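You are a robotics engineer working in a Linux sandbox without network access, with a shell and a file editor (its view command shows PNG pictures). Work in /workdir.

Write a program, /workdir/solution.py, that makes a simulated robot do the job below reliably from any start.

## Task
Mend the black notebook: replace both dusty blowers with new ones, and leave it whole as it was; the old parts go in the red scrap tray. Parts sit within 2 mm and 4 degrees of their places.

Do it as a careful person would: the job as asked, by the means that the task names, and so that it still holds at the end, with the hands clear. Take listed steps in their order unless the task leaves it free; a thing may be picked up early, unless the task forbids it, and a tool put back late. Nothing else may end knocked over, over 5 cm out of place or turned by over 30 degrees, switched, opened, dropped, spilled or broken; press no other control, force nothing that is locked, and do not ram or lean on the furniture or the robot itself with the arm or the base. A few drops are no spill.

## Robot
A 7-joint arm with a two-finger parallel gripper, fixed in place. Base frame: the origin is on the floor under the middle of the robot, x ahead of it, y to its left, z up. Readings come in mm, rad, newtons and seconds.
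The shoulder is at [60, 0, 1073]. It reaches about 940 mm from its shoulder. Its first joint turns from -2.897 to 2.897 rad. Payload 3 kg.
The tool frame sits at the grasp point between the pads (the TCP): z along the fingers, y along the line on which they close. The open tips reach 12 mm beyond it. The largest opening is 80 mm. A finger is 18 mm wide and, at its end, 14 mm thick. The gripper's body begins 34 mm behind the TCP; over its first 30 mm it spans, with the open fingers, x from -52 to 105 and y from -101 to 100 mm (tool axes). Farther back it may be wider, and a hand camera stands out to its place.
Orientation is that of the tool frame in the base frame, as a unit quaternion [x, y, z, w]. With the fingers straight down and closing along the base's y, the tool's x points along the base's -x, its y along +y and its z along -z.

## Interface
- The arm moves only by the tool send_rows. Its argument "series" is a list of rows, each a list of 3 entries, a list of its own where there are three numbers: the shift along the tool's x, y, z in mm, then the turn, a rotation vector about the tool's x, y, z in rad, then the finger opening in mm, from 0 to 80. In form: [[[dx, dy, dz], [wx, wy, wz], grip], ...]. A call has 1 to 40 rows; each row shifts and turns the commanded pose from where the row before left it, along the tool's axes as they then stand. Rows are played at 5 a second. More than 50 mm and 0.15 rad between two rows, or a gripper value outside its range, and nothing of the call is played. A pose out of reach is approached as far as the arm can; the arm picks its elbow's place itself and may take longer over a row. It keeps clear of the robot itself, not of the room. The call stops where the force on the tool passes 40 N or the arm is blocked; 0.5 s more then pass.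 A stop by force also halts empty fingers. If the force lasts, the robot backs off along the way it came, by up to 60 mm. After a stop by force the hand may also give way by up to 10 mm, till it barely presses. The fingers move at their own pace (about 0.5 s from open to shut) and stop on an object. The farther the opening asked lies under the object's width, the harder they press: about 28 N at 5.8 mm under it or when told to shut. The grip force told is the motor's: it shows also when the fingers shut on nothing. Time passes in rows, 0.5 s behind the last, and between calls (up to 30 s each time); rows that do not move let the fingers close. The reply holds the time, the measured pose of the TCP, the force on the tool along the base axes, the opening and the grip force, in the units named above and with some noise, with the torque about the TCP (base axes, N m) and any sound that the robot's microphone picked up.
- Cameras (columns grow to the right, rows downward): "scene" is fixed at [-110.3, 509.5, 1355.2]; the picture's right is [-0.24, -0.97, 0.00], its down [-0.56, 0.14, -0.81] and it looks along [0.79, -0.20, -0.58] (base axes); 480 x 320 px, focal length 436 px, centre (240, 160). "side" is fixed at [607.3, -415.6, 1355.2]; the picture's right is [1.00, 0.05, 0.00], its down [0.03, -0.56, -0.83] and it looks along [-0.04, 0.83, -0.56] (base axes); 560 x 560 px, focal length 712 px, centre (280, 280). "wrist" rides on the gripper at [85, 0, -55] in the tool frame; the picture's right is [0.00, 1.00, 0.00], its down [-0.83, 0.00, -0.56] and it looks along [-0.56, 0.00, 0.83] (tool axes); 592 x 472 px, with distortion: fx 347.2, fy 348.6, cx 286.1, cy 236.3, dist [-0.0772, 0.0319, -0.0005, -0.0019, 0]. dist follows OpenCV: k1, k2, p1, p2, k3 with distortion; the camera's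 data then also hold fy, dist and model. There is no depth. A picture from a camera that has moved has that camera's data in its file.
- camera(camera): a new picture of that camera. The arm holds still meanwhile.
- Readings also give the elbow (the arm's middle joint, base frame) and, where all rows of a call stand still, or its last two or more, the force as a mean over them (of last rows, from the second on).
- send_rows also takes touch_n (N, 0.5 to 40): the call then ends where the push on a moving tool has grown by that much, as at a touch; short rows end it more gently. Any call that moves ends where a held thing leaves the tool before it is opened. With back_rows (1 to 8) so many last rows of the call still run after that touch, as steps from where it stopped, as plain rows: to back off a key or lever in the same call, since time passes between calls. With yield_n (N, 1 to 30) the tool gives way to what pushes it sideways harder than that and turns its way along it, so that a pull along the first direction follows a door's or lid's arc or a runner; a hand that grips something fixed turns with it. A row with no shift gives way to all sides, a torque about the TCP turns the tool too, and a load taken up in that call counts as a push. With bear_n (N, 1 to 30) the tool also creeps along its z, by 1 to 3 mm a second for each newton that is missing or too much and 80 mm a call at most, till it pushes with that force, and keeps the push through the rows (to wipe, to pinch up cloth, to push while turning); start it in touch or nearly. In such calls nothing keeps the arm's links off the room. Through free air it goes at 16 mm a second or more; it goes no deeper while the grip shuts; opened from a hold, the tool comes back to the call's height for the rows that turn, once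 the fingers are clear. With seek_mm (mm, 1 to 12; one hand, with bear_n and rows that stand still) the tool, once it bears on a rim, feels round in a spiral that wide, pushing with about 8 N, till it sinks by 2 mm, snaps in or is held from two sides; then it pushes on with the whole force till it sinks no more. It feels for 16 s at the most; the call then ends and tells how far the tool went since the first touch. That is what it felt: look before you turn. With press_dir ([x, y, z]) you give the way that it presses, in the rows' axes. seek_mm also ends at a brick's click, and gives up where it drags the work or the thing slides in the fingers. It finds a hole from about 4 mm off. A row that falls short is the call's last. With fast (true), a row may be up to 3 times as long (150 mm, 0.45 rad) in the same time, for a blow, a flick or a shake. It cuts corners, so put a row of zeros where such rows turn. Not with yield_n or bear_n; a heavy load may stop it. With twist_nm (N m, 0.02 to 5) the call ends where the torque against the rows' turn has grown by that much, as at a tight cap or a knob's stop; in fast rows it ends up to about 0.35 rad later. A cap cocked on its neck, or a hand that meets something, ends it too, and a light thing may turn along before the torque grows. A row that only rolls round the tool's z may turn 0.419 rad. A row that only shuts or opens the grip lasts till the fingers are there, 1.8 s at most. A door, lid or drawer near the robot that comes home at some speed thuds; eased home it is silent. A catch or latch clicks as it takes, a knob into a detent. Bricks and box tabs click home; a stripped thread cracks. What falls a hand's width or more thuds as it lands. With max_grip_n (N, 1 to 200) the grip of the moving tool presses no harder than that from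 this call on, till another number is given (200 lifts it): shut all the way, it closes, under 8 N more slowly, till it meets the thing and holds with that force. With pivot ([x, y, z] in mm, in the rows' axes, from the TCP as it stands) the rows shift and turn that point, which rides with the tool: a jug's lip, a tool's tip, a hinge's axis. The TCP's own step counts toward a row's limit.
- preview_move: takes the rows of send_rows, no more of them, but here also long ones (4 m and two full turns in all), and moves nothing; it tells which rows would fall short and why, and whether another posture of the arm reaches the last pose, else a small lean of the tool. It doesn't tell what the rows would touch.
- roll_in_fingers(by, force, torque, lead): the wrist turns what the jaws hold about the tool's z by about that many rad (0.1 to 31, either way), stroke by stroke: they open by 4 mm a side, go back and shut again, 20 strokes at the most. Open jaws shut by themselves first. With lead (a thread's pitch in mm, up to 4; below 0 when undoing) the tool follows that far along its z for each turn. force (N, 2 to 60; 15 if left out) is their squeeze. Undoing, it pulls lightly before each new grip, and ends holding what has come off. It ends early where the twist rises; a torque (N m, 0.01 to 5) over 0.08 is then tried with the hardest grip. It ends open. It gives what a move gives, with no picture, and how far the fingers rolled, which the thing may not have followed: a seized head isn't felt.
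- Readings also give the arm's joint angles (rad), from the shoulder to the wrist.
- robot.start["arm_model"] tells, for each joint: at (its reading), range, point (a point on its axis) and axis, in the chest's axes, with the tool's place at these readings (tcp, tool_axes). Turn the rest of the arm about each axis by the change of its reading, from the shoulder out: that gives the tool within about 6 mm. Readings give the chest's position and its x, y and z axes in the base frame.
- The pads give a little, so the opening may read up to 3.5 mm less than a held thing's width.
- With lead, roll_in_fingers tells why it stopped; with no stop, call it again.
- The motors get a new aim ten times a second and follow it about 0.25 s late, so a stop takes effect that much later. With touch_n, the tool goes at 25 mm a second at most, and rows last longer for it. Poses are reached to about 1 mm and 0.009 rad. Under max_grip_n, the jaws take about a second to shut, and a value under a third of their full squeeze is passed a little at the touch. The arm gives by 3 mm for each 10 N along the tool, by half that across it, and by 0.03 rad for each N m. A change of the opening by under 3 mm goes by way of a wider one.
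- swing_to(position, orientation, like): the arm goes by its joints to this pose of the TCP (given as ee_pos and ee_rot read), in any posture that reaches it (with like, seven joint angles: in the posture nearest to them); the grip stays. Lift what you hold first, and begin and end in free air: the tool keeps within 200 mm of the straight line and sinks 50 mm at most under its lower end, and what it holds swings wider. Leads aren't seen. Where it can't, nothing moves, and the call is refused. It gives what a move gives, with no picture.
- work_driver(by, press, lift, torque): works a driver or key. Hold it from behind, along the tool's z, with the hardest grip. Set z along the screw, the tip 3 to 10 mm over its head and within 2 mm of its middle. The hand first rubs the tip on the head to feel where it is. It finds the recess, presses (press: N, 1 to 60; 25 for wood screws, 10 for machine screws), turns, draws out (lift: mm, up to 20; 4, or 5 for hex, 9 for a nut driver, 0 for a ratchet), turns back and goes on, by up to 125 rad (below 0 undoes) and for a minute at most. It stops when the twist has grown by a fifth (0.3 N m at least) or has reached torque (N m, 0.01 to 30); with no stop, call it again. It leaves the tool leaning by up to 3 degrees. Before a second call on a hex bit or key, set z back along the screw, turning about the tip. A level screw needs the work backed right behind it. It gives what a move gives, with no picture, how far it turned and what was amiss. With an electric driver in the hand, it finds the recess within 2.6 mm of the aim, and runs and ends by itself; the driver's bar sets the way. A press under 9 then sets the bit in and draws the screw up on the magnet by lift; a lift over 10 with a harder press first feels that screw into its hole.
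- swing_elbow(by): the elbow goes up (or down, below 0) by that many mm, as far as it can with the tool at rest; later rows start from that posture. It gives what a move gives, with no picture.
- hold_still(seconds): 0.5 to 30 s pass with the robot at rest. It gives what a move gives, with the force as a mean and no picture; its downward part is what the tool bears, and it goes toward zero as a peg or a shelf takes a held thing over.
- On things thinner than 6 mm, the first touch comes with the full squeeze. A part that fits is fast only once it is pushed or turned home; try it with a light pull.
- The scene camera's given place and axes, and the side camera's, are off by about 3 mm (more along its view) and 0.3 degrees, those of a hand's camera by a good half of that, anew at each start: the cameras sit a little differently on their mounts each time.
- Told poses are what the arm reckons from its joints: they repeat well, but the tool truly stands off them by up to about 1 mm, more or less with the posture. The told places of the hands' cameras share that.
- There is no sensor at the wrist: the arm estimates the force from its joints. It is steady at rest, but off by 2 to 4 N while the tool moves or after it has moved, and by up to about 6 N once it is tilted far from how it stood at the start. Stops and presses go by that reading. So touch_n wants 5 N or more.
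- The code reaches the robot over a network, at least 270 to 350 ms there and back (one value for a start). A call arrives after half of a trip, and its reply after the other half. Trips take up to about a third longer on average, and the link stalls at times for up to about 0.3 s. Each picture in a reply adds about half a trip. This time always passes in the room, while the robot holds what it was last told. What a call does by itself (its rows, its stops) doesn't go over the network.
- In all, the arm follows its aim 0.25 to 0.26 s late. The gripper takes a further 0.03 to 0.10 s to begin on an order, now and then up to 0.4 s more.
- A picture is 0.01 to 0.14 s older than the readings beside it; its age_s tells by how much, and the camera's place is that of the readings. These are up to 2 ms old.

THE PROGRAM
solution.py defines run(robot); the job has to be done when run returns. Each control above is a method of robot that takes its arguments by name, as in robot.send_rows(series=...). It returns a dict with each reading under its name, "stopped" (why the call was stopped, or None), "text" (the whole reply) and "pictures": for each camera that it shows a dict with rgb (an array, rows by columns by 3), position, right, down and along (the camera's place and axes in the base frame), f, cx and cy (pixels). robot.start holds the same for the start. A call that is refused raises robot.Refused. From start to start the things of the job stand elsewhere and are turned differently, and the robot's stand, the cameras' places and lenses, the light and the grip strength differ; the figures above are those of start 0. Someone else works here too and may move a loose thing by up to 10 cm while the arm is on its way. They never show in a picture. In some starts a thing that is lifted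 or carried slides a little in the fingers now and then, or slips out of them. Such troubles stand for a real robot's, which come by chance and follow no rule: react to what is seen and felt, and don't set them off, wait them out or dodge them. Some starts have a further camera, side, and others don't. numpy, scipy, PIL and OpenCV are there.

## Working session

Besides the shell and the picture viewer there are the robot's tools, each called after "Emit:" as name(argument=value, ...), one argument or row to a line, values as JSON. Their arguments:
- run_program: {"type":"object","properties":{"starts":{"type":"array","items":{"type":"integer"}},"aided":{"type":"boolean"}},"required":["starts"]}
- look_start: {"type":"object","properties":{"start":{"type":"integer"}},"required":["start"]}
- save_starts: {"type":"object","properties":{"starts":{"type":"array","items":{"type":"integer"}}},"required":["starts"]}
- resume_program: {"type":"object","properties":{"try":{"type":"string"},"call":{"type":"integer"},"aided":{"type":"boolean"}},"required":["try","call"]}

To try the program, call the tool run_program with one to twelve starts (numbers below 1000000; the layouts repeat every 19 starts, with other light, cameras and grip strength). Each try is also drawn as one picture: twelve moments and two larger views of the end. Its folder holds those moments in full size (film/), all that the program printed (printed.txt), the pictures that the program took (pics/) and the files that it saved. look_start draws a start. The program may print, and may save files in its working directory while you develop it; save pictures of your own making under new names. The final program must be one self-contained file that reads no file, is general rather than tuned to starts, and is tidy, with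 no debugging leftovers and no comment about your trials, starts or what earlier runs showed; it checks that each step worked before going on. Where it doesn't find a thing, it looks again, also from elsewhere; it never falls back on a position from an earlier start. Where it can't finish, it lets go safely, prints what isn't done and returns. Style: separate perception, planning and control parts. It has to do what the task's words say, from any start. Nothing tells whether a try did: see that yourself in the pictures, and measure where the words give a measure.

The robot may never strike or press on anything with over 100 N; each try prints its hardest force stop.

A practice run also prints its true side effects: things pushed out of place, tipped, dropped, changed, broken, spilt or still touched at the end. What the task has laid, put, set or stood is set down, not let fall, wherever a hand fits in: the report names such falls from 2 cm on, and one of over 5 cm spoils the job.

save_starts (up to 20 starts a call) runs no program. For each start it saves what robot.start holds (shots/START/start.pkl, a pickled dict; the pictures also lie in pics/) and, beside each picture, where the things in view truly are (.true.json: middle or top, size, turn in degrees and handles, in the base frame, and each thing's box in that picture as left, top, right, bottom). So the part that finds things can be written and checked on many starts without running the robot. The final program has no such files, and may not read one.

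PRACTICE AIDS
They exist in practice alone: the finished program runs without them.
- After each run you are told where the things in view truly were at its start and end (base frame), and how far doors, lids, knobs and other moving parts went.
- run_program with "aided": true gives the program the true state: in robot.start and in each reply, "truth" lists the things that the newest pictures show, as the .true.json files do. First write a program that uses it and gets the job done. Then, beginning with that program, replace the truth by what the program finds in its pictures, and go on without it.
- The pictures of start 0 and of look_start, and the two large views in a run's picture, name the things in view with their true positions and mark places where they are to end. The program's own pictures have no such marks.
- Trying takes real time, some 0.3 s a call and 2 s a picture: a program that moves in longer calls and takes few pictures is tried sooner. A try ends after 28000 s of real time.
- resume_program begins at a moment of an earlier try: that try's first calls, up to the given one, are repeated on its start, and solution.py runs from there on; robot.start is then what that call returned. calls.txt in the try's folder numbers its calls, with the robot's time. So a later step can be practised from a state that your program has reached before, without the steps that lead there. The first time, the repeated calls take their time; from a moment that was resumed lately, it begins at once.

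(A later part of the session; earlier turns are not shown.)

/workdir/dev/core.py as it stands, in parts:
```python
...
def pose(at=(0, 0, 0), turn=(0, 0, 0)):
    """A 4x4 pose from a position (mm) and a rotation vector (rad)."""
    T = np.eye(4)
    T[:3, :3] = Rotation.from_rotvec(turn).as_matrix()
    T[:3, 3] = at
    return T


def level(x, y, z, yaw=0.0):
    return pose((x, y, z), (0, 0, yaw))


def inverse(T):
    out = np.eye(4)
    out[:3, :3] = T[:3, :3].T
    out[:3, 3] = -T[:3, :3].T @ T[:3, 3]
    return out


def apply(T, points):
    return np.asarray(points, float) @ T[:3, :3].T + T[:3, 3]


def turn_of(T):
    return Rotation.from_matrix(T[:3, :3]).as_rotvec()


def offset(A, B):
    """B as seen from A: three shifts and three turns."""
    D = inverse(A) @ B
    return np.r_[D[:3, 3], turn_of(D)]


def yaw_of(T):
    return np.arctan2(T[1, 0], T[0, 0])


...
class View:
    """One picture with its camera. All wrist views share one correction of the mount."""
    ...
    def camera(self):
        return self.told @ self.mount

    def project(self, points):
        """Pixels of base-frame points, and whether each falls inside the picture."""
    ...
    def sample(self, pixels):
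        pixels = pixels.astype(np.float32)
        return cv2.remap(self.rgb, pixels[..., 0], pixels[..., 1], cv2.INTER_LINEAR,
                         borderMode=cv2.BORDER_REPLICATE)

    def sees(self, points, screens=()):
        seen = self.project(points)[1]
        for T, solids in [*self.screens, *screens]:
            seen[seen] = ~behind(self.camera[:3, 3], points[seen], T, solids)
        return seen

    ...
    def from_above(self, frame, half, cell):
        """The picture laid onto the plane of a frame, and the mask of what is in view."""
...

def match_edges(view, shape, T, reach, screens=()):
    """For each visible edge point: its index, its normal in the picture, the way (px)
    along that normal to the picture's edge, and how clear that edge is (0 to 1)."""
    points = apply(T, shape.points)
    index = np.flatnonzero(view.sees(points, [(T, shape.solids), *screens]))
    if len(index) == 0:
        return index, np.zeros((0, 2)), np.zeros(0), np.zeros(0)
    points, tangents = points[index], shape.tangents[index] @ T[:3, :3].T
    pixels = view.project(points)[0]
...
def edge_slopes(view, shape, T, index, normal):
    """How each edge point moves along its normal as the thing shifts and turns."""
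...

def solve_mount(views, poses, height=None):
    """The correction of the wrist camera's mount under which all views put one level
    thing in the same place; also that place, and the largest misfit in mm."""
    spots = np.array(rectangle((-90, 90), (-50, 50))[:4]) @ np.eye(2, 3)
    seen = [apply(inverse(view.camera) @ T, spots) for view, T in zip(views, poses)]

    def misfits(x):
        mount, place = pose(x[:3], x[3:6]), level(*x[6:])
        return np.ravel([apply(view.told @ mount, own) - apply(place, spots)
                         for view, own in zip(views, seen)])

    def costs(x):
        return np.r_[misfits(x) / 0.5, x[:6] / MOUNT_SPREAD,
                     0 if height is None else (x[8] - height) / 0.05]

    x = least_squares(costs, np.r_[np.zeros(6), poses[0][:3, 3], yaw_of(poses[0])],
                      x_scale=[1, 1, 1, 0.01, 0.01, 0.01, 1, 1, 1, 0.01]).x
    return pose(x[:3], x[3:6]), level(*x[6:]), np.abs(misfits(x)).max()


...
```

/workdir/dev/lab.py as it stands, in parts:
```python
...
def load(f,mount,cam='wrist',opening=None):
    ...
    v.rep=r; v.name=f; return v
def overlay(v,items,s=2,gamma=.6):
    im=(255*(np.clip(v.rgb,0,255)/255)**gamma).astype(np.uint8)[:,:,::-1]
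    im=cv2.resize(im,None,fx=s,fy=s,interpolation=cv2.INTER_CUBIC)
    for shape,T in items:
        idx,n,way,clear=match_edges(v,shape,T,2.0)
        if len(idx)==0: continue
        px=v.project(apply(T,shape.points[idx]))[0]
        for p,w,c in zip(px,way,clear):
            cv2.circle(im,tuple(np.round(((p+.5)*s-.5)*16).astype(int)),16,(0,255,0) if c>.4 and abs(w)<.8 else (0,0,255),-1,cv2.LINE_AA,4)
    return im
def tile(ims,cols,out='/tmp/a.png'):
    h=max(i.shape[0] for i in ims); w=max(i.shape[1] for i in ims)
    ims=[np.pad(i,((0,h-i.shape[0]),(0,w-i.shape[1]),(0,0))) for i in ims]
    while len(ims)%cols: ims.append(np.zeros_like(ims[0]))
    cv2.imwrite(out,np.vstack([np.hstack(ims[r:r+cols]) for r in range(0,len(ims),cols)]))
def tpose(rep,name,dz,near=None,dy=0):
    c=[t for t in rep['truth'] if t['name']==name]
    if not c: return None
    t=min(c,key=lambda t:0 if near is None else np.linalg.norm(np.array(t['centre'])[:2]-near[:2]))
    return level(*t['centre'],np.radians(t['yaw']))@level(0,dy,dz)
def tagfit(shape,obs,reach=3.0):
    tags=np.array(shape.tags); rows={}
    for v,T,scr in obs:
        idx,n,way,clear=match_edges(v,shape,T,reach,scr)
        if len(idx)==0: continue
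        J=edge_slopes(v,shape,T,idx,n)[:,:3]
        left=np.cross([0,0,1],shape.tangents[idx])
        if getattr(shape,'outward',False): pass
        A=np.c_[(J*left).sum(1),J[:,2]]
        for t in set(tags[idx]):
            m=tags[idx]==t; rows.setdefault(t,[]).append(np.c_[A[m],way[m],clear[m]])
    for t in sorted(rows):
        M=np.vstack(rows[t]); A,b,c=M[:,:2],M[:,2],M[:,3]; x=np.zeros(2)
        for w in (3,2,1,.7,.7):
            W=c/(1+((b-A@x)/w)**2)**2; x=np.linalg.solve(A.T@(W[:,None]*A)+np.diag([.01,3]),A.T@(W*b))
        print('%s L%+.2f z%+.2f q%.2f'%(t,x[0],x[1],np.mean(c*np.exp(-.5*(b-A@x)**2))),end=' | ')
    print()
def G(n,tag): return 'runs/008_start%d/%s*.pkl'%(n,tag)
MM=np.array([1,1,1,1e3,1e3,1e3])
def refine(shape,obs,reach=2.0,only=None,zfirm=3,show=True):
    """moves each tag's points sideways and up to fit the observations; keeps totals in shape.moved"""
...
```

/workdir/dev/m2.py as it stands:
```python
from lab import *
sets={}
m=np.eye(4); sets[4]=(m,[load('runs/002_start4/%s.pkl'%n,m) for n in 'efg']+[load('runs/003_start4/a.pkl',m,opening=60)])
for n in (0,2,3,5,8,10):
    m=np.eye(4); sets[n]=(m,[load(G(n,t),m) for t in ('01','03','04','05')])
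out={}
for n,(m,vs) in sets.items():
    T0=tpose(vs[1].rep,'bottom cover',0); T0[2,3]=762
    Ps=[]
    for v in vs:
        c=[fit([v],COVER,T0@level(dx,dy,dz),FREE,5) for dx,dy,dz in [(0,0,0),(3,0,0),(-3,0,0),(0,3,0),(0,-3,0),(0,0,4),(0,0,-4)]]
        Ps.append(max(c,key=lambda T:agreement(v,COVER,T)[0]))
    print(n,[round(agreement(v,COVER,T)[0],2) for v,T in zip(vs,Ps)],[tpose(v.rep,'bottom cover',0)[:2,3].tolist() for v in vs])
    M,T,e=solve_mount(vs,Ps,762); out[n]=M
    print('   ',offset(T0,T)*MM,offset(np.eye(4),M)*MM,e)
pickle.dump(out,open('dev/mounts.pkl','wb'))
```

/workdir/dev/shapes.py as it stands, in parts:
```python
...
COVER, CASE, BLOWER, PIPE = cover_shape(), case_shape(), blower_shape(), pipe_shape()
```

```bash
cd /workdir && python3 - <<'E'
s=open('dev/core.py').read()
a=s.index('def match_edges'); b=s.index('def solve_mount')
s=s[:a]+'''def edge_points(view, shape, T, screens=(), limit=None):
    """The edge points in view: index, pixel, normal in the picture, and the slopes at which
    each moves along that normal (px) as the thing shifts and turns in its own frame."""
    points = apply(T, shape.points)
    index = np.flatnonzero(view.sees(points, [(T, shape.solids), *screens]))
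    if limit and len(index) > limit:
        index = index[np.linspace(0, len(index) - 1, limit).astype(int)]
    pixels = view.project(points[index])[0]
    along = view.project(points[index] + 0.1 * shape.tangents[index] @ T[:3, :3].T)[0] - pixels
    along /= np.linalg.norm(along, axis=1)[:, None] + 1e-12
    normals = along[:, ::-1] * [1, -1]
    to_camera = inverse(view.camera) @ T
    local = apply(to_camera, shape.points[index])
    push = normals * view.focal / local[:, 2:]
    push = np.column_stack([push, -(push * local[:, :2]).sum(axis=1) / local[:, 2]])
    push = push @ to_camera[:3, :3]
    return index, pixels, normals, np.hstack([push, np.cross(shape.points[index], push)])


def edges_near(view, pixels, normals, signs, reach, count):
    """The clearest edges that cross each normal within reach: how far along it they lie
    (px), and how clear they are (0 to 1)."""
    if len(pixels) == 0:
        return np.zeros((0, count)), np.zeros((0, count))
    steps = np.arange(-2 * np.ceil(reach) - 3, 2 * np.ceil(reach) + 4) / 2
    line = pixels[:, None] + steps[None, :, None] * normals[:, None]
    along = normals[:, None, ::-1] * [-1, 1]
    strips = [view.sample(line + k * along) for k in (-2.0, -1.0, 0.0, 1.0, 2.0)]
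    profile = sum(strips) / len(strips)
    slope = (profile[:, 4:] - profile[:, :-4]) / 2
    skew = np.linalg.norm(strips[-1] - strips[0], axis=2)[:, 3:-3] / 4
    strength = np.linalg.norm(slope, axis=2)
    here, before, after = strength[:, 1:-1], strength[:, :-2], strength[:, 2:]
    peak = (here >= before) & (here > after) & (skew < 0.6 * here)
    peak &= signs[:, None] * slope[:, 1:-1].sum(axis=2) >= 0
    clear = peak * here ** 2 / (here ** 2 + (1.5 * view.noise) ** 2)
    way = steps[3:-3] + 0.25 * (after - before) / np.maximum(2 * here - before - after, 1e-6) * peak
    best = np.argsort(-clear * np.exp(-0.1 * (way / reach) ** 2), axis=1)[:, :count]
    return np.take_along_axis(way, best, 1), np.take_along_axis(clear, best, 1)


def agreement(view, shape, T, screens=()):
    """The share of the visible edge points that lie on an edge, and the share visible."""
    index, pixels, normals, _ = edge_points(view, shape, T, screens)
    if len(index) < 15:
        return 0.0, 0.0
    way, clear = edges_near(view, pixels, normals, shape.signs[index], 2.0, 2)
    return float((clear * np.exp(-0.5 * way ** 2)).max(axis=1).mean()), len(index) / len(shape.points)


def fit(views, shape, T, spread, screens=()):
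    """Moves a pose, by about its spread (three shifts, three turns), till the shape's edges
    lie on those in the views. Many trial poses climb at once and the best one is kept."""
    start, spread = T, np.array(spread, float)
    chance = np.random.default_rng(0)
    for trials, scatter, widths in ((96, 1.0, (4, 3, 3, 2, 2, 1.5, 1.5, 1, 1)),
                                    (24, 0.35, (3, 2, 2, 1.5, 1.5, 1, 1)),
                                    (1, 0.0, (1.5, 1, 1, 1)), (1, 0.0, (1, 0.8, 0.8, 0.8))):
        tables = []
        for view in views:
            index, pixels, normals, slopes = edge_points(
                view, shape, T, screens, 500 // len(views) if trials > 1 else None)
            sway = np.linalg.norm(slopes * spread, axis=1).mean() if len(index) else 0.0
            reach = min(3 + 2.5 * scatter * sway, 30)
            tables.append((slopes, *edges_near(view, pixels, normals, shape.signs[index], reach, 5)))
        slopes, ways, clears = (np.vstack(part).astype(np.float32) for part in zip(*tables))
        squares = (slopes[:, :, None] * slopes[:, None, :]).reshape(-1, 36)
        steps = chance.normal(size=(trials, 6)) * spread * scatter
        steps[0] = 0
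        gone = offset(start, T)
        for width in widths:
            misses = ways - (steps @ slopes.T).astype(np.float32)[:, :, None]
            likes = clears * np.exp(misses ** 2 * np.float32(-0.5 / width ** 2))
            score = likes.max(axis=2).sum(axis=1) - 0.5 * (((gone + steps) / spread) ** 2).sum(axis=1)
            weights = likes * likes / (likes.sum(axis=2, keepdims=True) + np.float32(0.02))
            firmness = (weights.sum(axis=2) @ squares).reshape(-1, 6, 6) + np.diag(spread ** -2)
            pull = (weights * misses).sum(axis=2) @ slopes - (gone + steps) / spread ** 2
            steps += np.linalg.solve(firmness, pull[:, :, None])[:, :, 0]
        step = steps[score.argmax()]
        T = T @ pose(step[:3], step[3:])
    return T


MOUNT_SPREAD = np.array([2, 2, 4, 0.004, 0.004, 0.004])


'''+s[b:]
open('dev/core.py','w').write(s)
s=open('dev/lab.py').read()
s=s.replace('def overlay(','''def match_edges(v,shape,T,reach,scr=()):
    idx,px,n,J=edge_points(v,shape,T,scr)
    w,c=edges_near(v,px,n,shape.signs[idx],reach,3)
    b=(c*np.exp(-.5*(w/(.7*reach))**2)).argmax(1) if len(idx) else np.zeros(0,int); r=np.arange(len(idx))
    return idx,J,w[r,b],c[r,b]
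def overlay(''').replace('J=edge_slopes(v,shape,T,idx,n)[:,:3]','J=n[:,:3]')
open('dev/lab.py','w').write(s)
s=open('dev/m2.py').read()
a=s.index('        c=[fit'); b=s.index('    print(n,[')
s=s[:a]+"        Ps.append(fit([v],COVER,T0,[3,3,4,.006,.006,.01]))\n"+s[b:]
s=s.replace(",[tpose(v.rep,'bottom cover',0)[:2,3].tolist() for v in vs]","")
open('dev/m2.py','w').write(s)
E
time python3 dev/m2.py
```

```text
4 [0.86, 0.84, 0.82, 0.84]
    [ 1.13  0.51 -0.    0.    0.   -1.42] [-1.16  0.77 -5.85  1.82  0.59  0.32] 0.21852540703434897
0 [0.8, 0.84, 0.68, 0.73]
    [-1.06  0.23 -0.    0.    0.    3.39] [ 0.68  1.64 -2.31 -0.88  1.67 -1.35] 0.6045310728818549
2 [0.83, 0.87, 0.72, 0.83]
    [ 0.01 -0.88 -0.    0.    0.   -1.86] [-2.45 -0.04 -1.93 -2.96 -1.57 -4.46] 0.851766304173907
3 [0.79, 0.84, 0.68, 0.77]
    [-0.17  0.33  0.    0.    0.    2.36] [-3.23 -0.15  1.68 -2.3   2.55  0.39] 0.7555384588262086
5 [0.89, 0.9, 0.81, 0.8]
    [-0.07  1.08  0.    0.    0.   -1.05] [-0.18 -0.53 -0.4   1.17  2.15 -1.88] 0.21286194855224494
8 [0.87, 0.9, 0.78, 0.84]
    [-0.22  0.8   0.    0.    0.    2.44] [-2.5  -0.93 -0.13 -0.37 -0.1  -1.08] 0.4997737352769036
10 [0.87, 0.89, 0.79, 0.85]
    [-0.79  0.25  0.    0.    0.    1.15] [-0.84  1.51  5.64  0.46 -0.85  0.85] 0.300751350957853
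real	0m3.736s
user	0m6.253s
sys	0m0.158s
```

```bash
cd /workdir && cat >> dev/lab.py <<'E'
def mounts(): return pickle.load(open(D+'/mounts.pkl','rb'))
LV=lambda s=2,a=.01:[s,s,.05,3e-4,3e-4,a]
E
cat > dev/m3.py <<'E'
from lab import *
MO=mounts(); obs=[]
for n in (0,3,5,8):
    for t in ('11','12','13','19','20','27','28','35','42','49','57'):
        v=load(G(n,t),MO[n]); T=tpose(v.rep,'black notebook',14,dy=-3)
        if T is not None: obs.append([v,T,()])
for k in 'ghijklmn':
    v=load('runs/003_start4/%s.pkl'%k,MO[4]); obs.append([v,level(181,545.5,762),()])
for k in range(9):
    v=load('runs/004_start4/s%d.pkl'%k,MO[4],opening=60); T=tpose(v.rep,'black notebook',14,dy=-3)
    if T is not None: obs.append([v,T,()])
T0=[o[1] for o in obs]
for it in range(4):
    for o in obs: o[1]=fit([o[0]],CASE,o[1],LV(2 if it==0 else .5,.01 if it==0 else .003))
    d=np.mean([offset(a,o[1])[:2] for a,o in zip(T0,obs)],axis=0); print(d)
    for o in obs: o[1]=o[1]@level(-d[0],-d[1],0)
    refine(CASE,obs,reach=4 if it<2 else 2,show=it==3,only=lambda t:not t.startswith('boss'))
print([round(agreement(o[0],CASE,o[1])[0],2) for o in obs])
pickle.dump([(o[0].name,o[1]) for o in obs],open('dev/caseposes.pkl','wb'))
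tile([overlay(obs[k][0],[(CASE,obs[k][1])],1.6) for k in (0,7,18,-3)],2)
E
time python3 dev/m3.py
```

```text
[-0.22 -1.86]
[-0.04  0.01]
[0.05 0.04]
[ 0.05 -0.01]
band.0 L-2.04 z+0.64 q0.98 | band.1 L+0.65 z+0.08 q0.94 | band.3 L-0.49 z+0.78 q0.80 | bat.0 L-1.02 z-2.16 q0.41 | bat.1 L-0.21 z+0.42 q0.63 | bat.3 L-0.18 z+2.45 q0.89 | boss-137_-4.0 L+0.29 z+0.20 q0.32 | boss-137_-4.1 L-0.46 z-0.09 q0.39 | boss-137_-4.2 L-0.75 z-0.57 q0.43 | boss-137_-4.3 L-0.32 z+0.41 q0.52 | boss-137_-92.0 L-1.02 z+0.01 q0.36 | boss-137_-92.1 L+1.08 z+0.03 q0.46 | boss-137_-92.2 L-1.11 z-0.01 q0.46 | boss-137_-92.3 L-0.80 z+0.07 q0.61 | boss-137_92.0 L-0.52 z-0.04 q0.47 | boss-137_92.1 L-0.53 z-0.28 q0.65 | boss-137_92.2 L-0.80 z+0.03 q0.29 | boss-137_92.3 L-2.16 z+0.05 q0.37 | boss-41_-92.0 L-0.57 z+0.14 q0.22 | boss-41_-92.1 L-0.74 z-0.03 q0.85 | boss-41_-92.2 L+1.09 z+0.10 q0.46 | boss-41_-92.3 L-1.16 z+0.21 q0.50 | boss0_92.0 L+1.07 z-0.49 q0.64 | boss0_92.1 L+0.38 z+0.15 q0.48 | boss0_92.2 L-0.42 z+0.07 q0.50 | boss0_92.3 L+0.23 z+0.39 q0.45 | boss137_-11.0 L+0.71 z+0.01 q0.25 | boss137_-11.1 L-0.11 z+0.07 q0.41 | boss137_-11.2 L-0.50 z-0.37 q0.71 | boss137_-11.3 L+0.64 z+0.14 q0.42 | boss137_-92.0 L+0.34 z+0.01 q0.15 | boss137_-92.1 L-0.30 z+0.05 q0.82 | boss137_-92.2 L-0.33 z-0.24 q0.29 | boss137_-92.3 L+0.71 z+0.03 q0.19 | boss137_92.0 L+0.19 z-0.04 q0.36 | boss137_92.1 L+0.18 z+0.50 q0.52 | boss137_92.2 L-0.47 z+0.09 q0.49 | boss137_92.3 L+0.12 z+0.08 q0.40 | pcb.0 L-0.02 z-0.10 q0.76 | pcb.1 L+2.67 z+2.34 q0.91 | pcb.2 L-0.10 z+0.57 q0.79 | plug-1.0 L-0.21 z-0.44 q0.61 | plug-1.1 L-0.07 z+0.65 q0.86 | plug-1.2 L+0.14 z+2.15 q0.78 | plug-1.3 L-0.58 z+0.14 q0.50 | plug1.0 L-0.03 z+0.59 q0.69 | plug1.1 L-0.39 z-0.68 q0.70 | plug1.2 L+0.96 z+0.89 q0.54 | plug1.3 L-0.39 z+0.63 q0.77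 | ram.0 L-0.81 z+0.46 q0.42 | ram.1 L-0.26 z+0.66 q0.77 | ram.2 L+0.73 z-2.39 q0.43 | ram.3 L-0.42 z+0.61 q0.70 | rim.0 L+0.44 z+0.96 q0.86 | rim.1 L+0.12 z+0.14 q0.42 | rim.2 L+0.16 z+0.67 q0.81 | rim.3 L-0.01 z+0.31 q0.64 | rimin.0 L+0.94 z-2.02 q0.23 | rimin.1 L+0.17 z-0.18 q0.46 | rimin.2 L+1.10 z+2.87 q0.02 | rimin.3 L+0.95 z-1.99 q0.08 | ssd.0 L-1.21 z-3.08 q0.93 | ssd.1 L+0.59 z-0.95 q0.92 | ssd.2 L+2.07 z-0.37 q0.95 | ssd.3 L-1.03 z+0.38 q0.88 | 
[0.66, 0.57, 0.59, 0.38, 0.63, 0.56, 0.56, 0.56, 0.65, 0.56, 0.6, 0.66, 0.57, 0.58, 0.4, 0.64, 0.52, 0.54, 0.46, 0.63, 0.54, 0.58, 0.66, 0.58, 0.61, 0.45, 0.64, 0.56, 0.57, 0.51, 0.66, 0.56, 0.61, 0.69, 0.58, 0.59, 0.37, 0.66, 0.51, 0.58, 0.48, 0.67, 0.59, 0.6, 0.63, 0.57, 0.57, 0.55, 0.6, 0.57, 0.53, 0.5, 0.61, 0.54, 0.54, 0.63, 0.61, 0.59, 0.53, 0.57, 0.65]
real	0m15.931s
user	0m29.090s
sys	0m0.360s
```

View /tmp/a.png

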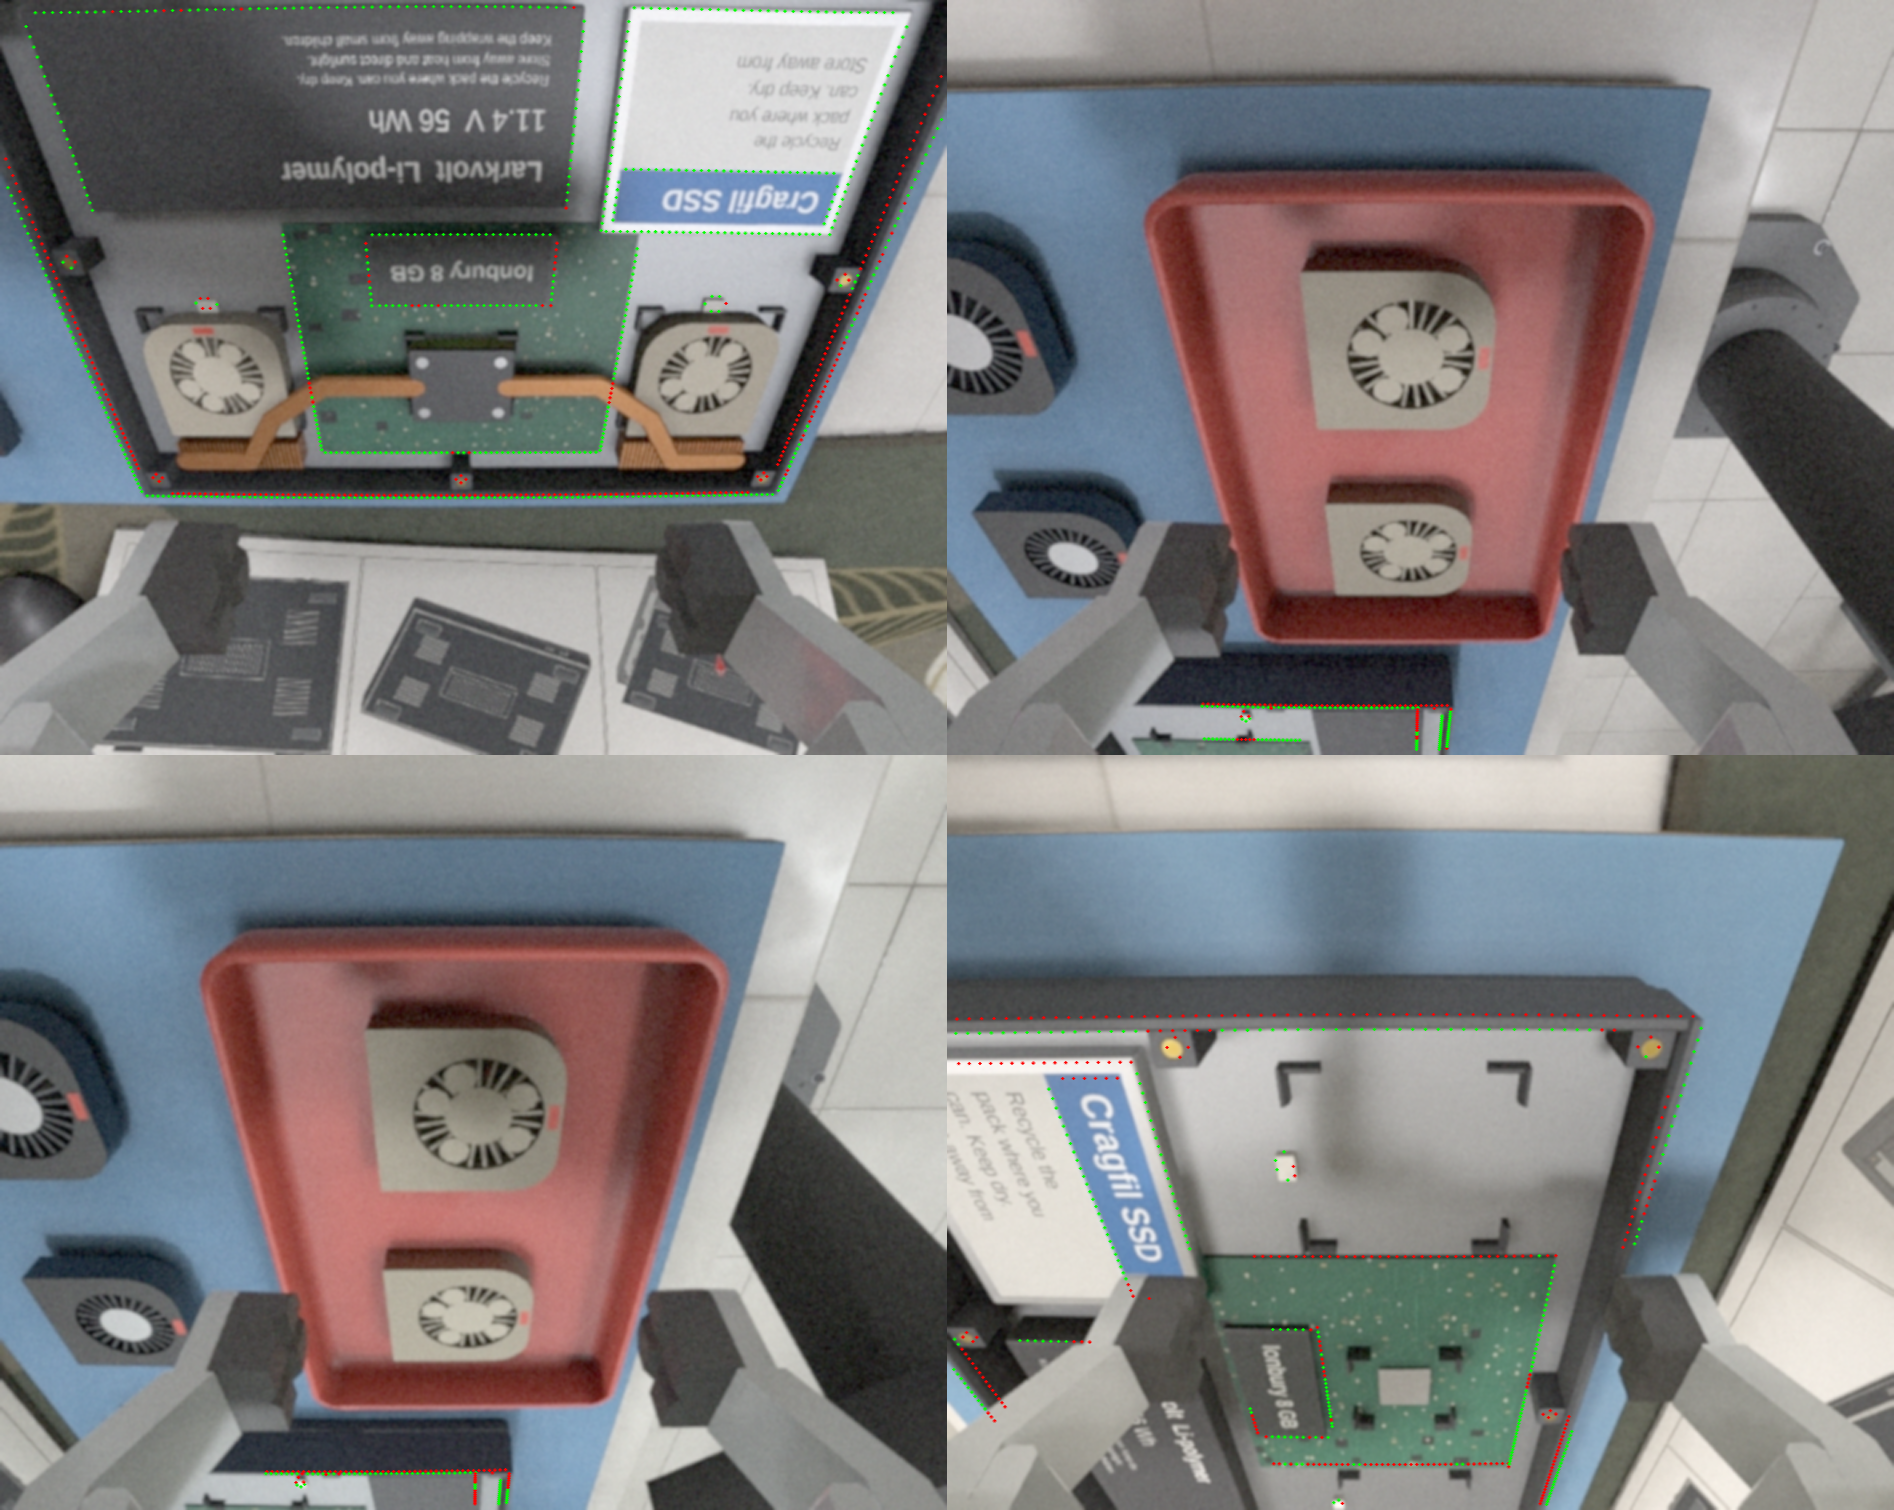

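```bash
cd /workdir && python3 - <<'E'
import pickle
r=pickle.load(open('shots/5/start.pkl','rb'))
print(r['arm_model']); print(r['chest position'],r['chest axes'],r['joint angles'],r['ee_pos'])
E
cat > dev/arm.py <<'E'
# ======================================================================
# Planning: what the arm can do
# ======================================================================


def hand(frame, at, heading=0.0, lean=0.0):
    """A tool pose with the fingers down into a frame. The camera stands toward the heading;
    lean tips the hand about the line on which the fingers close, camera side up."""
    return frame @ level(*at, heading) @ pose(turn=(np.pi, 0, 0)) @ pose(turn=(0, lean, 0))


def raised(T, by):
    return level(0, 0, by) @ T


class Kinematics:
    """The arm's reach and the travel of its last joint."""

    ARM, WRIST, TOOL = 719.0, 88.0, 207.0
    TWIST_GAP = np.pi / 4

    def __init__(self, start):
        self.shoulder = np.array(start["chest position"]) + 60 * np.array(start["chest axes"][0])

    def spare_reach(self, tool):
        flange = tool[:3, 3] - self.TOOL * tool[:3, 2] - self.shoulder
        along = flange @ tool[:3, 2]
        across = np.linalg.norm(flange - along * tool[:3, 2])
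        return self.ARM - np.hypot(along, across - self.WRIST)

    def bearing(self, tool):
        return np.arctan2(*(tool[:2, 3] - self.shoulder[:2])[::-1])

    def twist(self, tool):
        """How far the hand is turned, from 0 to 2 pi, past the gap in its last joint's travel."""
        return (yaw_of(tool) - self.bearing(tool) - self.TWIST_GAP) % (2 * np.pi)

    def can_reach(self, tool):
        return self.spare_reach(tool) > 12 and abs(self.twist(tool) - np.pi) < np.pi - 0.45

    def path(self, start, end, step):
        """Poses along a straight line, turning the way round that the last joint allows."""
        swing = self.twist(end) + self.bearing(end) - self.twist(start) - self.bearing(start)
        rest = turn_of(inverse(start) @ level(0, 0, 0, -swing) @ end)
        shift = end[:3, 3] - start[:3, 3]
        count = int(np.ceil(max(1e-6, np.linalg.norm(shift) / step,
                                (abs(swing) + np.linalg.norm(rest)) / 0.13)))
        poses = []
        for t in np.arange(1, count + 1) / count:
            poses.append(level(0, 0, 0, swing * t) @ start @ pose(turn=rest * t))
            poses[-1][:3, 3] = start[:3, 3] + shift * t
        return poses


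# ======================================================================
# Control: the arm
# ======================================================================


class Setback(Exception):
    """A step did not work; it may be tried again after a new look."""


class Slipped(Setback):
    """The held part left the fingers."""


class Arm:
    """Moves the tool to poses in the base frame and takes the pictures."""

    def __init__(self, robot):
        self.robot = robot
        self.kinematics = Kinematics(robot.start)
        self.mount = np.eye(4)
        self.opening = 80.0
        self.sounds = ""
        self.read(robot.start)

    def read(self, reply):
        self.pose = pose(reply["ee_pos"], Rotation.from_quat(reply["ee_rot"]).as_rotvec())
        self.width = reply["grip_width"]
        self.squeeze = reply["gripper_force"]
        self.force = np.array(reply.get("mean force", reply["contact_force"]))
        self.sounds += "".join(line for line in reply["text"].splitlines() if "heard" in line)

    def view(self, camera="wrist"):
        picture = self.robot.camera(camera=camera)["pictures"][camera]
        if camera != "wrist":
            return View(picture)
        return View(picture, self.mount, self.pose, self.width)

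    def play(self, poses, **options):
        """Runs through the poses from where the tool stands; True if a touch ended that."""
        steps = [offset(a, b) for a, b in zip([self.pose, *poses], poses)]
        rows = [[step[:3].tolist(), step[3:].tolist(), self.opening] for step in steps]
        for first in range(0, len(rows), 40):
            reply = self.robot.send_rows(series=rows[first:first + 40], **options)
            self.read(reply)
            stopped = reply["stopped"]
            if stopped and "left the tool" in stopped:
                raise Slipped("it slipped out of the fingers")
            if stopped and "as much as was asked" not in stopped:
                raise Setback("the arm met something: " + stopped)
            if stopped:
                return True
        return False

    def move(self, *stops, step=45.0, **options):
        """Goes through the stops in straight lines; True if a touch ended the move."""
        poses = []
        for start, end in zip([self.pose, *stops], stops):
            poses += self.kinematics.path(start, end, step)
        touched = self.play(poses, **options)
        if not touched and np.linalg.norm(offset(self.pose, stops[-1])[:3]) > 12:
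            raise Setback("the arm fell short")
        return touched

    def set_fingers(self, opening):
        self.opening = float(opening)
        self.play([self.pose] * 4)
E
cat > dev/e8.py <<'E'
import pickle
np.set_printoptions(suppress=True,linewidth=200,precision=2)
def run(robot):
    a=Arm(robot)
    t=[t for t in robot.start['truth'] if t['name']=='bottom cover'][0]
    W=level(t['centre'][0],t['centre'][1],0,np.radians(t['yaw']))
    H=lambda x,y,z,h=0,lean=0: hand(W,(x,y,z),np.radians(h),np.radians(lean))
    cnt=[0]
    def look(tag):
        cnt[0]+=1; r=robot.camera(camera='wrist'); r['tool']=a.pose; r['width']=a.width
        pickle.dump(r,open('%03d_%s.pkl'%(cnt[0],tag),'wb'))
    def go(T,**k):
        r=a.move(T,**k)
        if not r:
            e=offset(T,a.pose)
            if np.abs(e[:3]).max()>.4: a.move(T)
            f=offset(T,a.pose); print((e*[1,1,1,1e3,1e3,1e3]).round(1),(f*[1,1,1,1e3,1e3,1e3]).round(1),file=LOG)
        return r
    LOG=open('log.txt','w')
    def survey(tag,pts):
        for p in pts:
            T=H(*p)
            if not a.kinematics.can_reach(T): print('skip',p); continue
            go(T); look(tag)
    def ring(x,y,z,back=0,hs=(0,-90,180,90)):
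        out=[]
        for h in hs:
            out.append((x-back*np.cos(np.radians(h)),min(y-back*np.sin(np.radians(h)),45 if h!=-90 else 80),z,h))
        return out
    def pick(x,y,z,h,op):
        a.opening=op; go(H(x,y,a.pose[2,3],h)); go(H(x,y,z+20,h)); go(H(x,y,z,h),step=5,touch_n=7); a.set_fingers(0); go(H(x,y,z+8,h),step=2); go(H(x,y,800,h),step=15)
    def put(x,y,z,h,op):
        go(H(x,y,800,h)); go(H(x,y,z+10,h)); look('held'); go(H(x,y,z-5,h),step=3,touch_n=7); print(a.pose[2,3],a.sounds); a.sounds=''; a.set_fingers(op); go(H(x,y,830,h),step=20); a.opening=80
    go(H(0,-20,980,-90))
    survey('A',[(0,-20,900,-90),(80,-20,860,-90),(-80,-20,860,-90),(0,0,860,0),(60,0,860,0),(0,0,860,180),(0,-30,860,90),(0,0,810,0)])
    pick(0,0,775,0,60); put(-440,-45,736,0,60)
    survey('B',ring(0,20,850)+ring(0,42,800,-10)+ring(-98,42,810,0)+ring(98,42,810,0))
    pick(0,42,762,0,46); go(H(-245,-45,800,0)); put(-245,-45,737,-90,46)
    survey('P',ring(-235,-45,860)+ring(-245,-45,780,-10))
    go(H(-150,0,830,0))
    survey('C',ring(-98,42,790,-10)+ring(98,42,790,-10))
    for sx in (-1,1):
        go(H(98*sx,42,820,0)); pick(98*sx,42,761,0,63); put(290+45*sx,-75,754,0,63)
    survey('T',ring(290,-75,860)+ring(290,-75,810))
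    survey('N',ring(240,60,790,-10)+ring(290,40,850))
    survey('D',ring(0,0,880)+ring(-98,42,800,0)+ring(98,42,800,0)+ring(0,30,800)+ring(-85,-45,810)+ring(60,-45,810))
    LOG.close()
E
cat dev/core.py dev/arm.py dev/e8.py > solution.py
```

```text
{'at': [1.14197, -0.34627, 0.38066, 2.40751, 0.14539, 1.06168, 1.43152], 'range': [[-2.86234, 2.86234], [-1.72788, 1.72788], [-2.86234, 2.86234], [0.10472, 3.03687], [-2.86234, 2.86234], [-0.57596, 3.12414], [-3.64774, 2.07694]], 'point': [[60.0, 0.0, 0.0], [60.0, 0.0, 0.0], [15.4, -97.5, 297.2], [17.5, -19.3, 323.2], [58.0, 353.8, 207.4], [58.0, 353.8, 207.4], [70.2, 441.0, 100.4]], 'axis': [[0.0, 0.0, 1.0], [-0.9094, 0.4158, 0.0], [-0.1411, -0.3086, 0.9407], [-0.9897, 0.0682, -0.1261], [0.1217, 0.8647, -0.4874], [-0.9902, 0.1396, 0.0004], [-0.0003, 0.0002, -1.0]], 'slides': [False, False, False, False, False, False, False], 'tcp': [70.2, 441.0, 0.4], 'tool_axes': [[-1.0, 0.0007, 0.0003], [0.0007, 1.0, 0.0002], [-0.0003, 0.0002, -1.0]]}
[0.0, -0.0, 1073.0] [[1.0, 0.0, 0.0], [0.0, 1.0, 0.0], [0.0, 0.0, 1.0]] [1.141, -0.346, 0.38, 2.407, 0.145, 1.061, 1.431] [70.3, 440.9, 1073.3]
```

Emit:
run_program(
  starts=[5],
  aided=true,
)

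```text
start 5: the program ran to its end; ended at 545 s after 292 calls; force stops 0; side effects: none; picture: runs/009_start5/film.png
truly, at the start (base frame, mm): new blower middle [370.0, 605.0, 744.0], turned 0.0 degrees; new blower middle [470.0, 605.0, 744.0], turned 0.0 degrees; bottom cover middle [130.0, 545.0, 765.0], turned 0.0 degrees; scrap top [420.0, 470.0, 738.0], turned 0.0 degrees; black notebook middle [130.0, 548.0, 748.0], turned 0.0 degrees; blue work board middle [245.0, 535.0, 729.0], turned 0.0 degrees; notebook leaflet middle [141.0, 799.0, 857.0], turned -1.0 degrees
truly, at the end (base frame, mm): new blower middle [370.0, 605.0, 744.0], turned 0.0 degrees; new blower middle [470.0, 605.0, 744.0], turned 0.0 degrees; heat pipe middle [-101.0, 499.0, 726.0], turned -90.0 degrees; bottom cover middle [-310.0, 500.0, 726.0], turned 0.0 degrees; dusty blower middle [376.0, 470.0, 743.0], turned 0.0 degrees; scrap top [420.0, 470.0, 738.0], turned 0.0 degrees; black notebook middle [130.0, 548.0, 748.0], turned 0.0 degrees; blue work board middle [245.0, 535.0, 729.0], turned 0.0 degrees; red scrap tray middle [420.0, 470.0, 746.0], turned 0.0 degrees; notebook leaflet middle [141.0, 799.0, 857.0], turned -1.0 degrees; computer mouse middle [409.0, 804.0, 741.0], turned -4.0 degrees
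truly, parts that move: laptop lid turns from 0 (shut) to 130 (open) degrees: -0 at the start, -0 to -0 on the way, -0 at the end
736.0 heard: pop
737.8 heard: pop
skip (np.float64(-255.0), np.float64(-45.0), 780, 180)
754.6 heard: pop
755.2 heard: pop
skip (np.float64(290.0), np.float64(-75.0), 860, 90)
skip (np.float64(290.0), np.float64(-75.0), 810, 90)
skip (np.float64(240.0), 45, 790, 90)
skip (np.float64(290.0), np.float64(40.0), 850, 90)
```

```bash
cd /workdir && python3 - <<'E'
import numpy as np,re
L=[[float(x) for x in re.findall(r'-?\d+\.?\d*',l)] for l in open('runs/009_start5/log.txt')]
L=np.array(L); print(len(L)); np.set_printoptions(suppress=True,precision=2,linewidth=200)
print('first rms',np.sqrt((L[:,:6]**2).mean(0)),'max',np.abs(L[:,:6]).max(0)); print('second rms',np.sqrt((L[:,6:]**2).mean(0)),'max',np.abs(L[:,6:]).max(0))
E
ls runs/009_start5 | tr '\n' ' '
cat >> dev/lab.py <<'E'
def load2(f,mount):
    r=pickle.load(open(f,'rb')); v=View(r['pictures']['wrist'],mount,r['tool'],r['width']); v.rep=r; v.name=f; return v
def S9(tag,mount,run='009_start5'): return [load2(f,mount) for f in sorted(glob.glob('runs/%s/*_%s.pkl'%(run,tag)))]
def orthostack(vs,frame,half,cell):
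    ims=[];ws=[]
    for v in vs:
        im,seen=v.from_above(frame,half,cell); ims.append(np.where(seen[...,None],im,np.nan))
    return np.array(ims)
def show(im,gamma=.6): return (255*(np.clip(np.nan_to_num(im),0,255)/255)**gamma).astype(np.uint8)[::-1,:,::-1].copy()
def grid(im,half,cell,c=(0,0),step=10):
    h,w=im.shape[:2]
    for x in np.arange(-300,300,step):
        u=int(round((x-c[0])/cell+(w-1)/2))
        if 0<=u<w: cv2.line(im,(u,0),(u,6),(0,255,255),1); cv2.putText(im,str(x),(u-10,18),0,.35,(0,255,255))
        v=int(round(-(x-c[1])/cell+(h-1)/2))
        if 0<=v<h: cv2.line(im,(0,v),(6,v),(0,255,255),1); cv2.putText(im,str(x),(8,v+4),0,.35,(0,255,255))
    return im
E
cat > dev/m4.py <<'E'
from lab import *
import warnings; warnings.simplefilter('ignore')
m=np.eye(4); vs=S9('A',m); T0=level(130,545,762)
Ps=[fit([v],COVER,T0,[3,3,4,.006,.006,.01]) for v in vs]
M,T,e=solve_mount(vs,Ps,762); print(offset(np.eye(4),M)*MM,offset(T0,T)*MM,e); m[:]=M
for v in vs: P=fit([v],COVER,T,[1,1,1,.003,.003,.003]); print(offset(T,P)*MM,round(agreement(v,COVER,P)[0],2))
pickle.dump((M,T),open('dev/m9.pkl','wb'))
vs=S9('D',m)
st=orthostack(vs,T@level(0,0,-17),(150,105),.2)
tile([grid(show(np.nanmedian(st,axis=0)),(150,105),.2)],1)
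E
time python3 dev/m4.py
```

```text
112
first rms [0.45 0.56 0.65 3.69 3.76 4.51] max [ 1.1  2.6  3.5  8.   9.9 11.3]
second rms [0.4  0.41 0.47 3.18 3.7  4.  ] max [ 1.2  1.2  1.3  8.   9.9 11.3]
001_A.pkl 002_A.pkl 003_A.pkl 004_A.pkl 005_A.pkl 006_A.pkl 007_A.pkl 008_A.pkl 009_held.pkl 010_B.pkl 011_B.pkl 012_B.pkl 013_B.pkl 014_B.pkl 015_B.pkl 016_B.pkl 017_B.pkl 018_B.pkl 019_B.pkl 020_B.pkl 021_B.pkl 022_B.pkl 023_B.pkl 024_B.pkl 025_B.pkl 026_held.pkl 027_P.pkl 028_P.pkl 029_P.pkl 030_P.pkl 031_P.pkl 032_P.pkl 033_P.pkl 034_C.pkl 035_C.pkl 036_C.pkl 037_C.pkl 038_C.pkl 039_C.pkl 040_C.pkl 041_C.pkl 042_held.pkl 043_held.pkl 044_T.pkl 045_T.pkl 046_T.pkl 047_T.pkl 048_T.pkl 049_T.pkl 050_N.pkl 051_N.pkl 052_N.pkl 053_N.pkl 054_N.pkl 055_N.pkl 056_D.pkl 057_D.pkl 058_D.pkl 059_D.pkl 060_D.pkl 061_D.pkl 062_D.pkl 063_D.pkl 064_D.pkl 065_D.pkl 066_D.pkl 067_D.pkl 068_D.pkl 069_D.pkl 070_D.pkl 071_D.pkl 072_D.pkl 073_D.pkl 074_D.pkl 075_D.pkl 076_D.pkl 077_D.pkl 078_D.pkl 079_D.pkl calls.txt film film.png log.txt pics printed.txt solution.py [-0.   -0.63 -0.3   0.9   1.74 -2.26] [-0.09  0.85  0.    0.    0.   -1.09] 0.42987313102742064
[ 0.02  0.06  0.16 -0.47  0.72 -0.49] 0.9
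[0.08 0.03 0.22 0.14 0.65 0.14] 0.9
[ 0.01  0.05  0.16  0.44  0.44 -0.58] 0.83
[ 0.01 -0.09 -0.3   1.55 -0.44  0.37] 0.82
[-0.02  0.11  0.14  1.59 -1.15  0.33] 0.78
[-0.16 -0.1  -0.06  1.1   0.45 -0.01] 0.89
[ 0.13  0.04 -0.23  2.24  0.67  0.24] 0.86
[-0.07 -0.09 -0.1   1.71 -0.01 -0.05] 0.83
real	0m18.788s
user	0m18.992s
sys	0m3.211s
```

View /tmp/a.png

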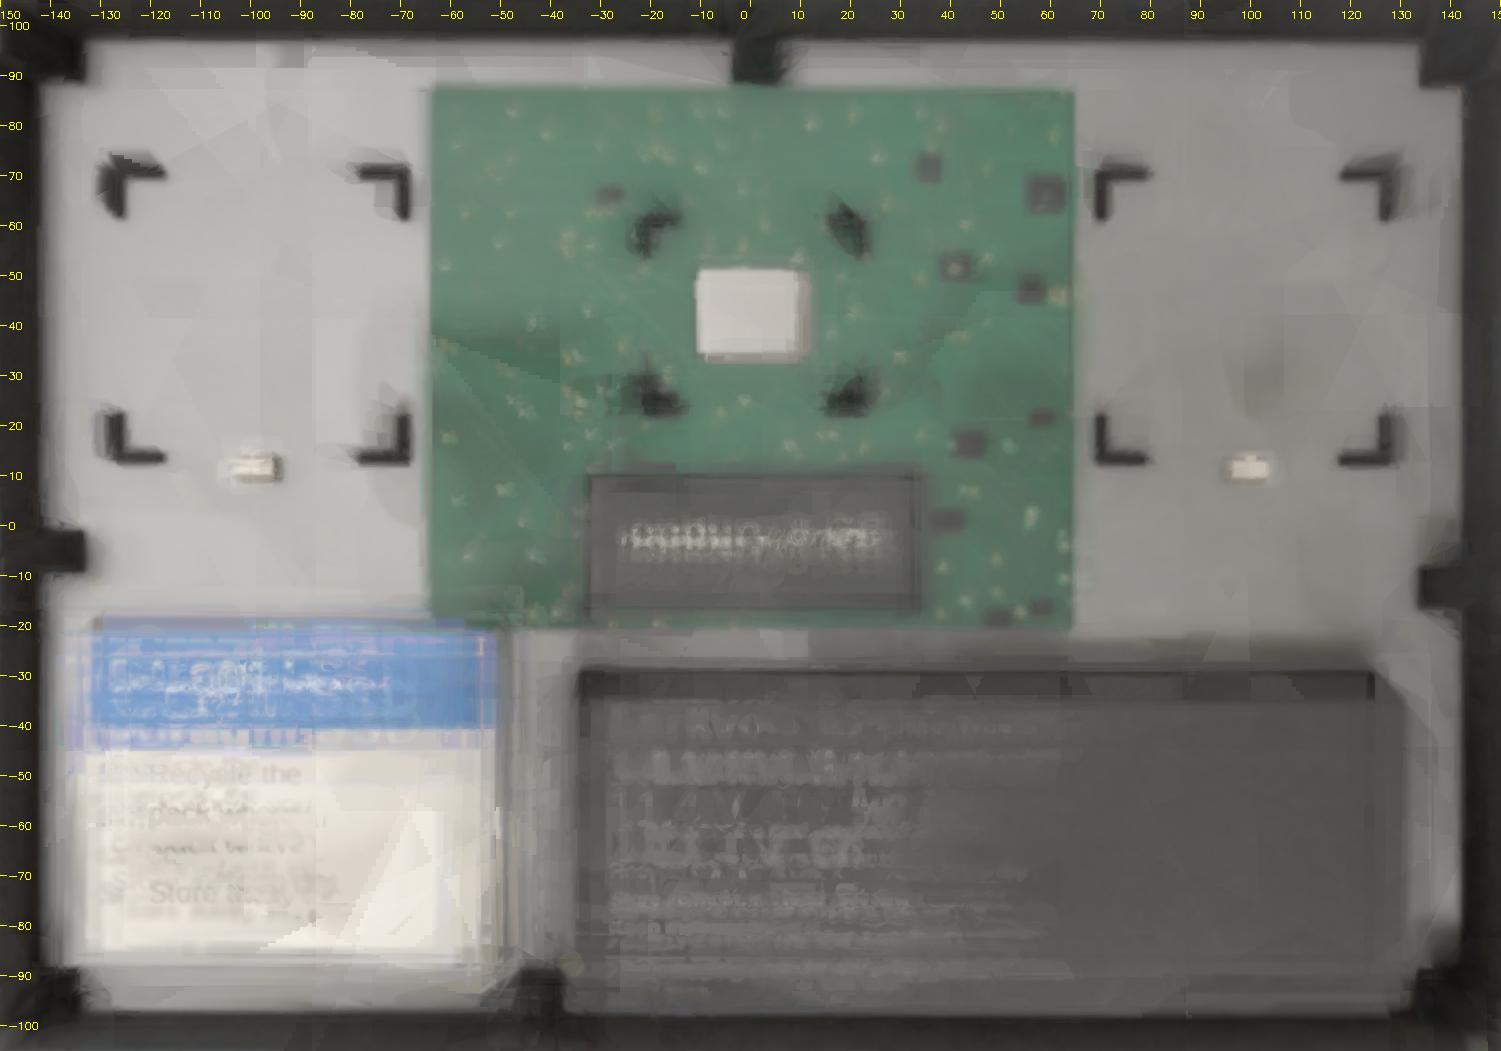

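```bash
cd /workdir && cat > dev/m5.py <<'E'
from lab import *
import warnings; warnings.simplefilter('ignore')
M,T=pickle.load(open('dev/m9.pkl','rb')); T=T@level(.55,0,0)
def o(vs,fr,half,cell,c=(0,0)): return grid(show(np.nanmedian(orthostack(vs,fr@level(c[0],c[1],0),half,cell),axis=0)),half,cell,c)
D_=S9('D',M); B=S9('B',M); C=S9('C',M); N=S9('N',M); P=S9('P',M); Tr=S9('T',M)
r1=np.hstack([o(D_[:4]+D_[16:],T@level(0,0,-9.5),(150,50),.25,(0,-55)),o(C,T@level(0,0,-7),(40,50),.25,(98,42))])
r2=np.hstack([o(B,T@level(0,0,-4.5),(150,50),.25,(0,55)),o(N,T@level(240,60,-12),(40,50),.25)])
r3=np.hstack([o(Tr,T@level(290,-75,-4),(105,72),.35),o(D_,T@level(0,0,-3),(50,50.4),.245,(105,60))[:413],o(B[4:8],T@level(0,42,-4.5),(30,24.7),.12)[:413]])
tile([r1,r2,r3],1)
E
time python3 dev/m5.py
```

```text
real	0m8.658s
user	0m7.596s
sys	0m1.437s
```

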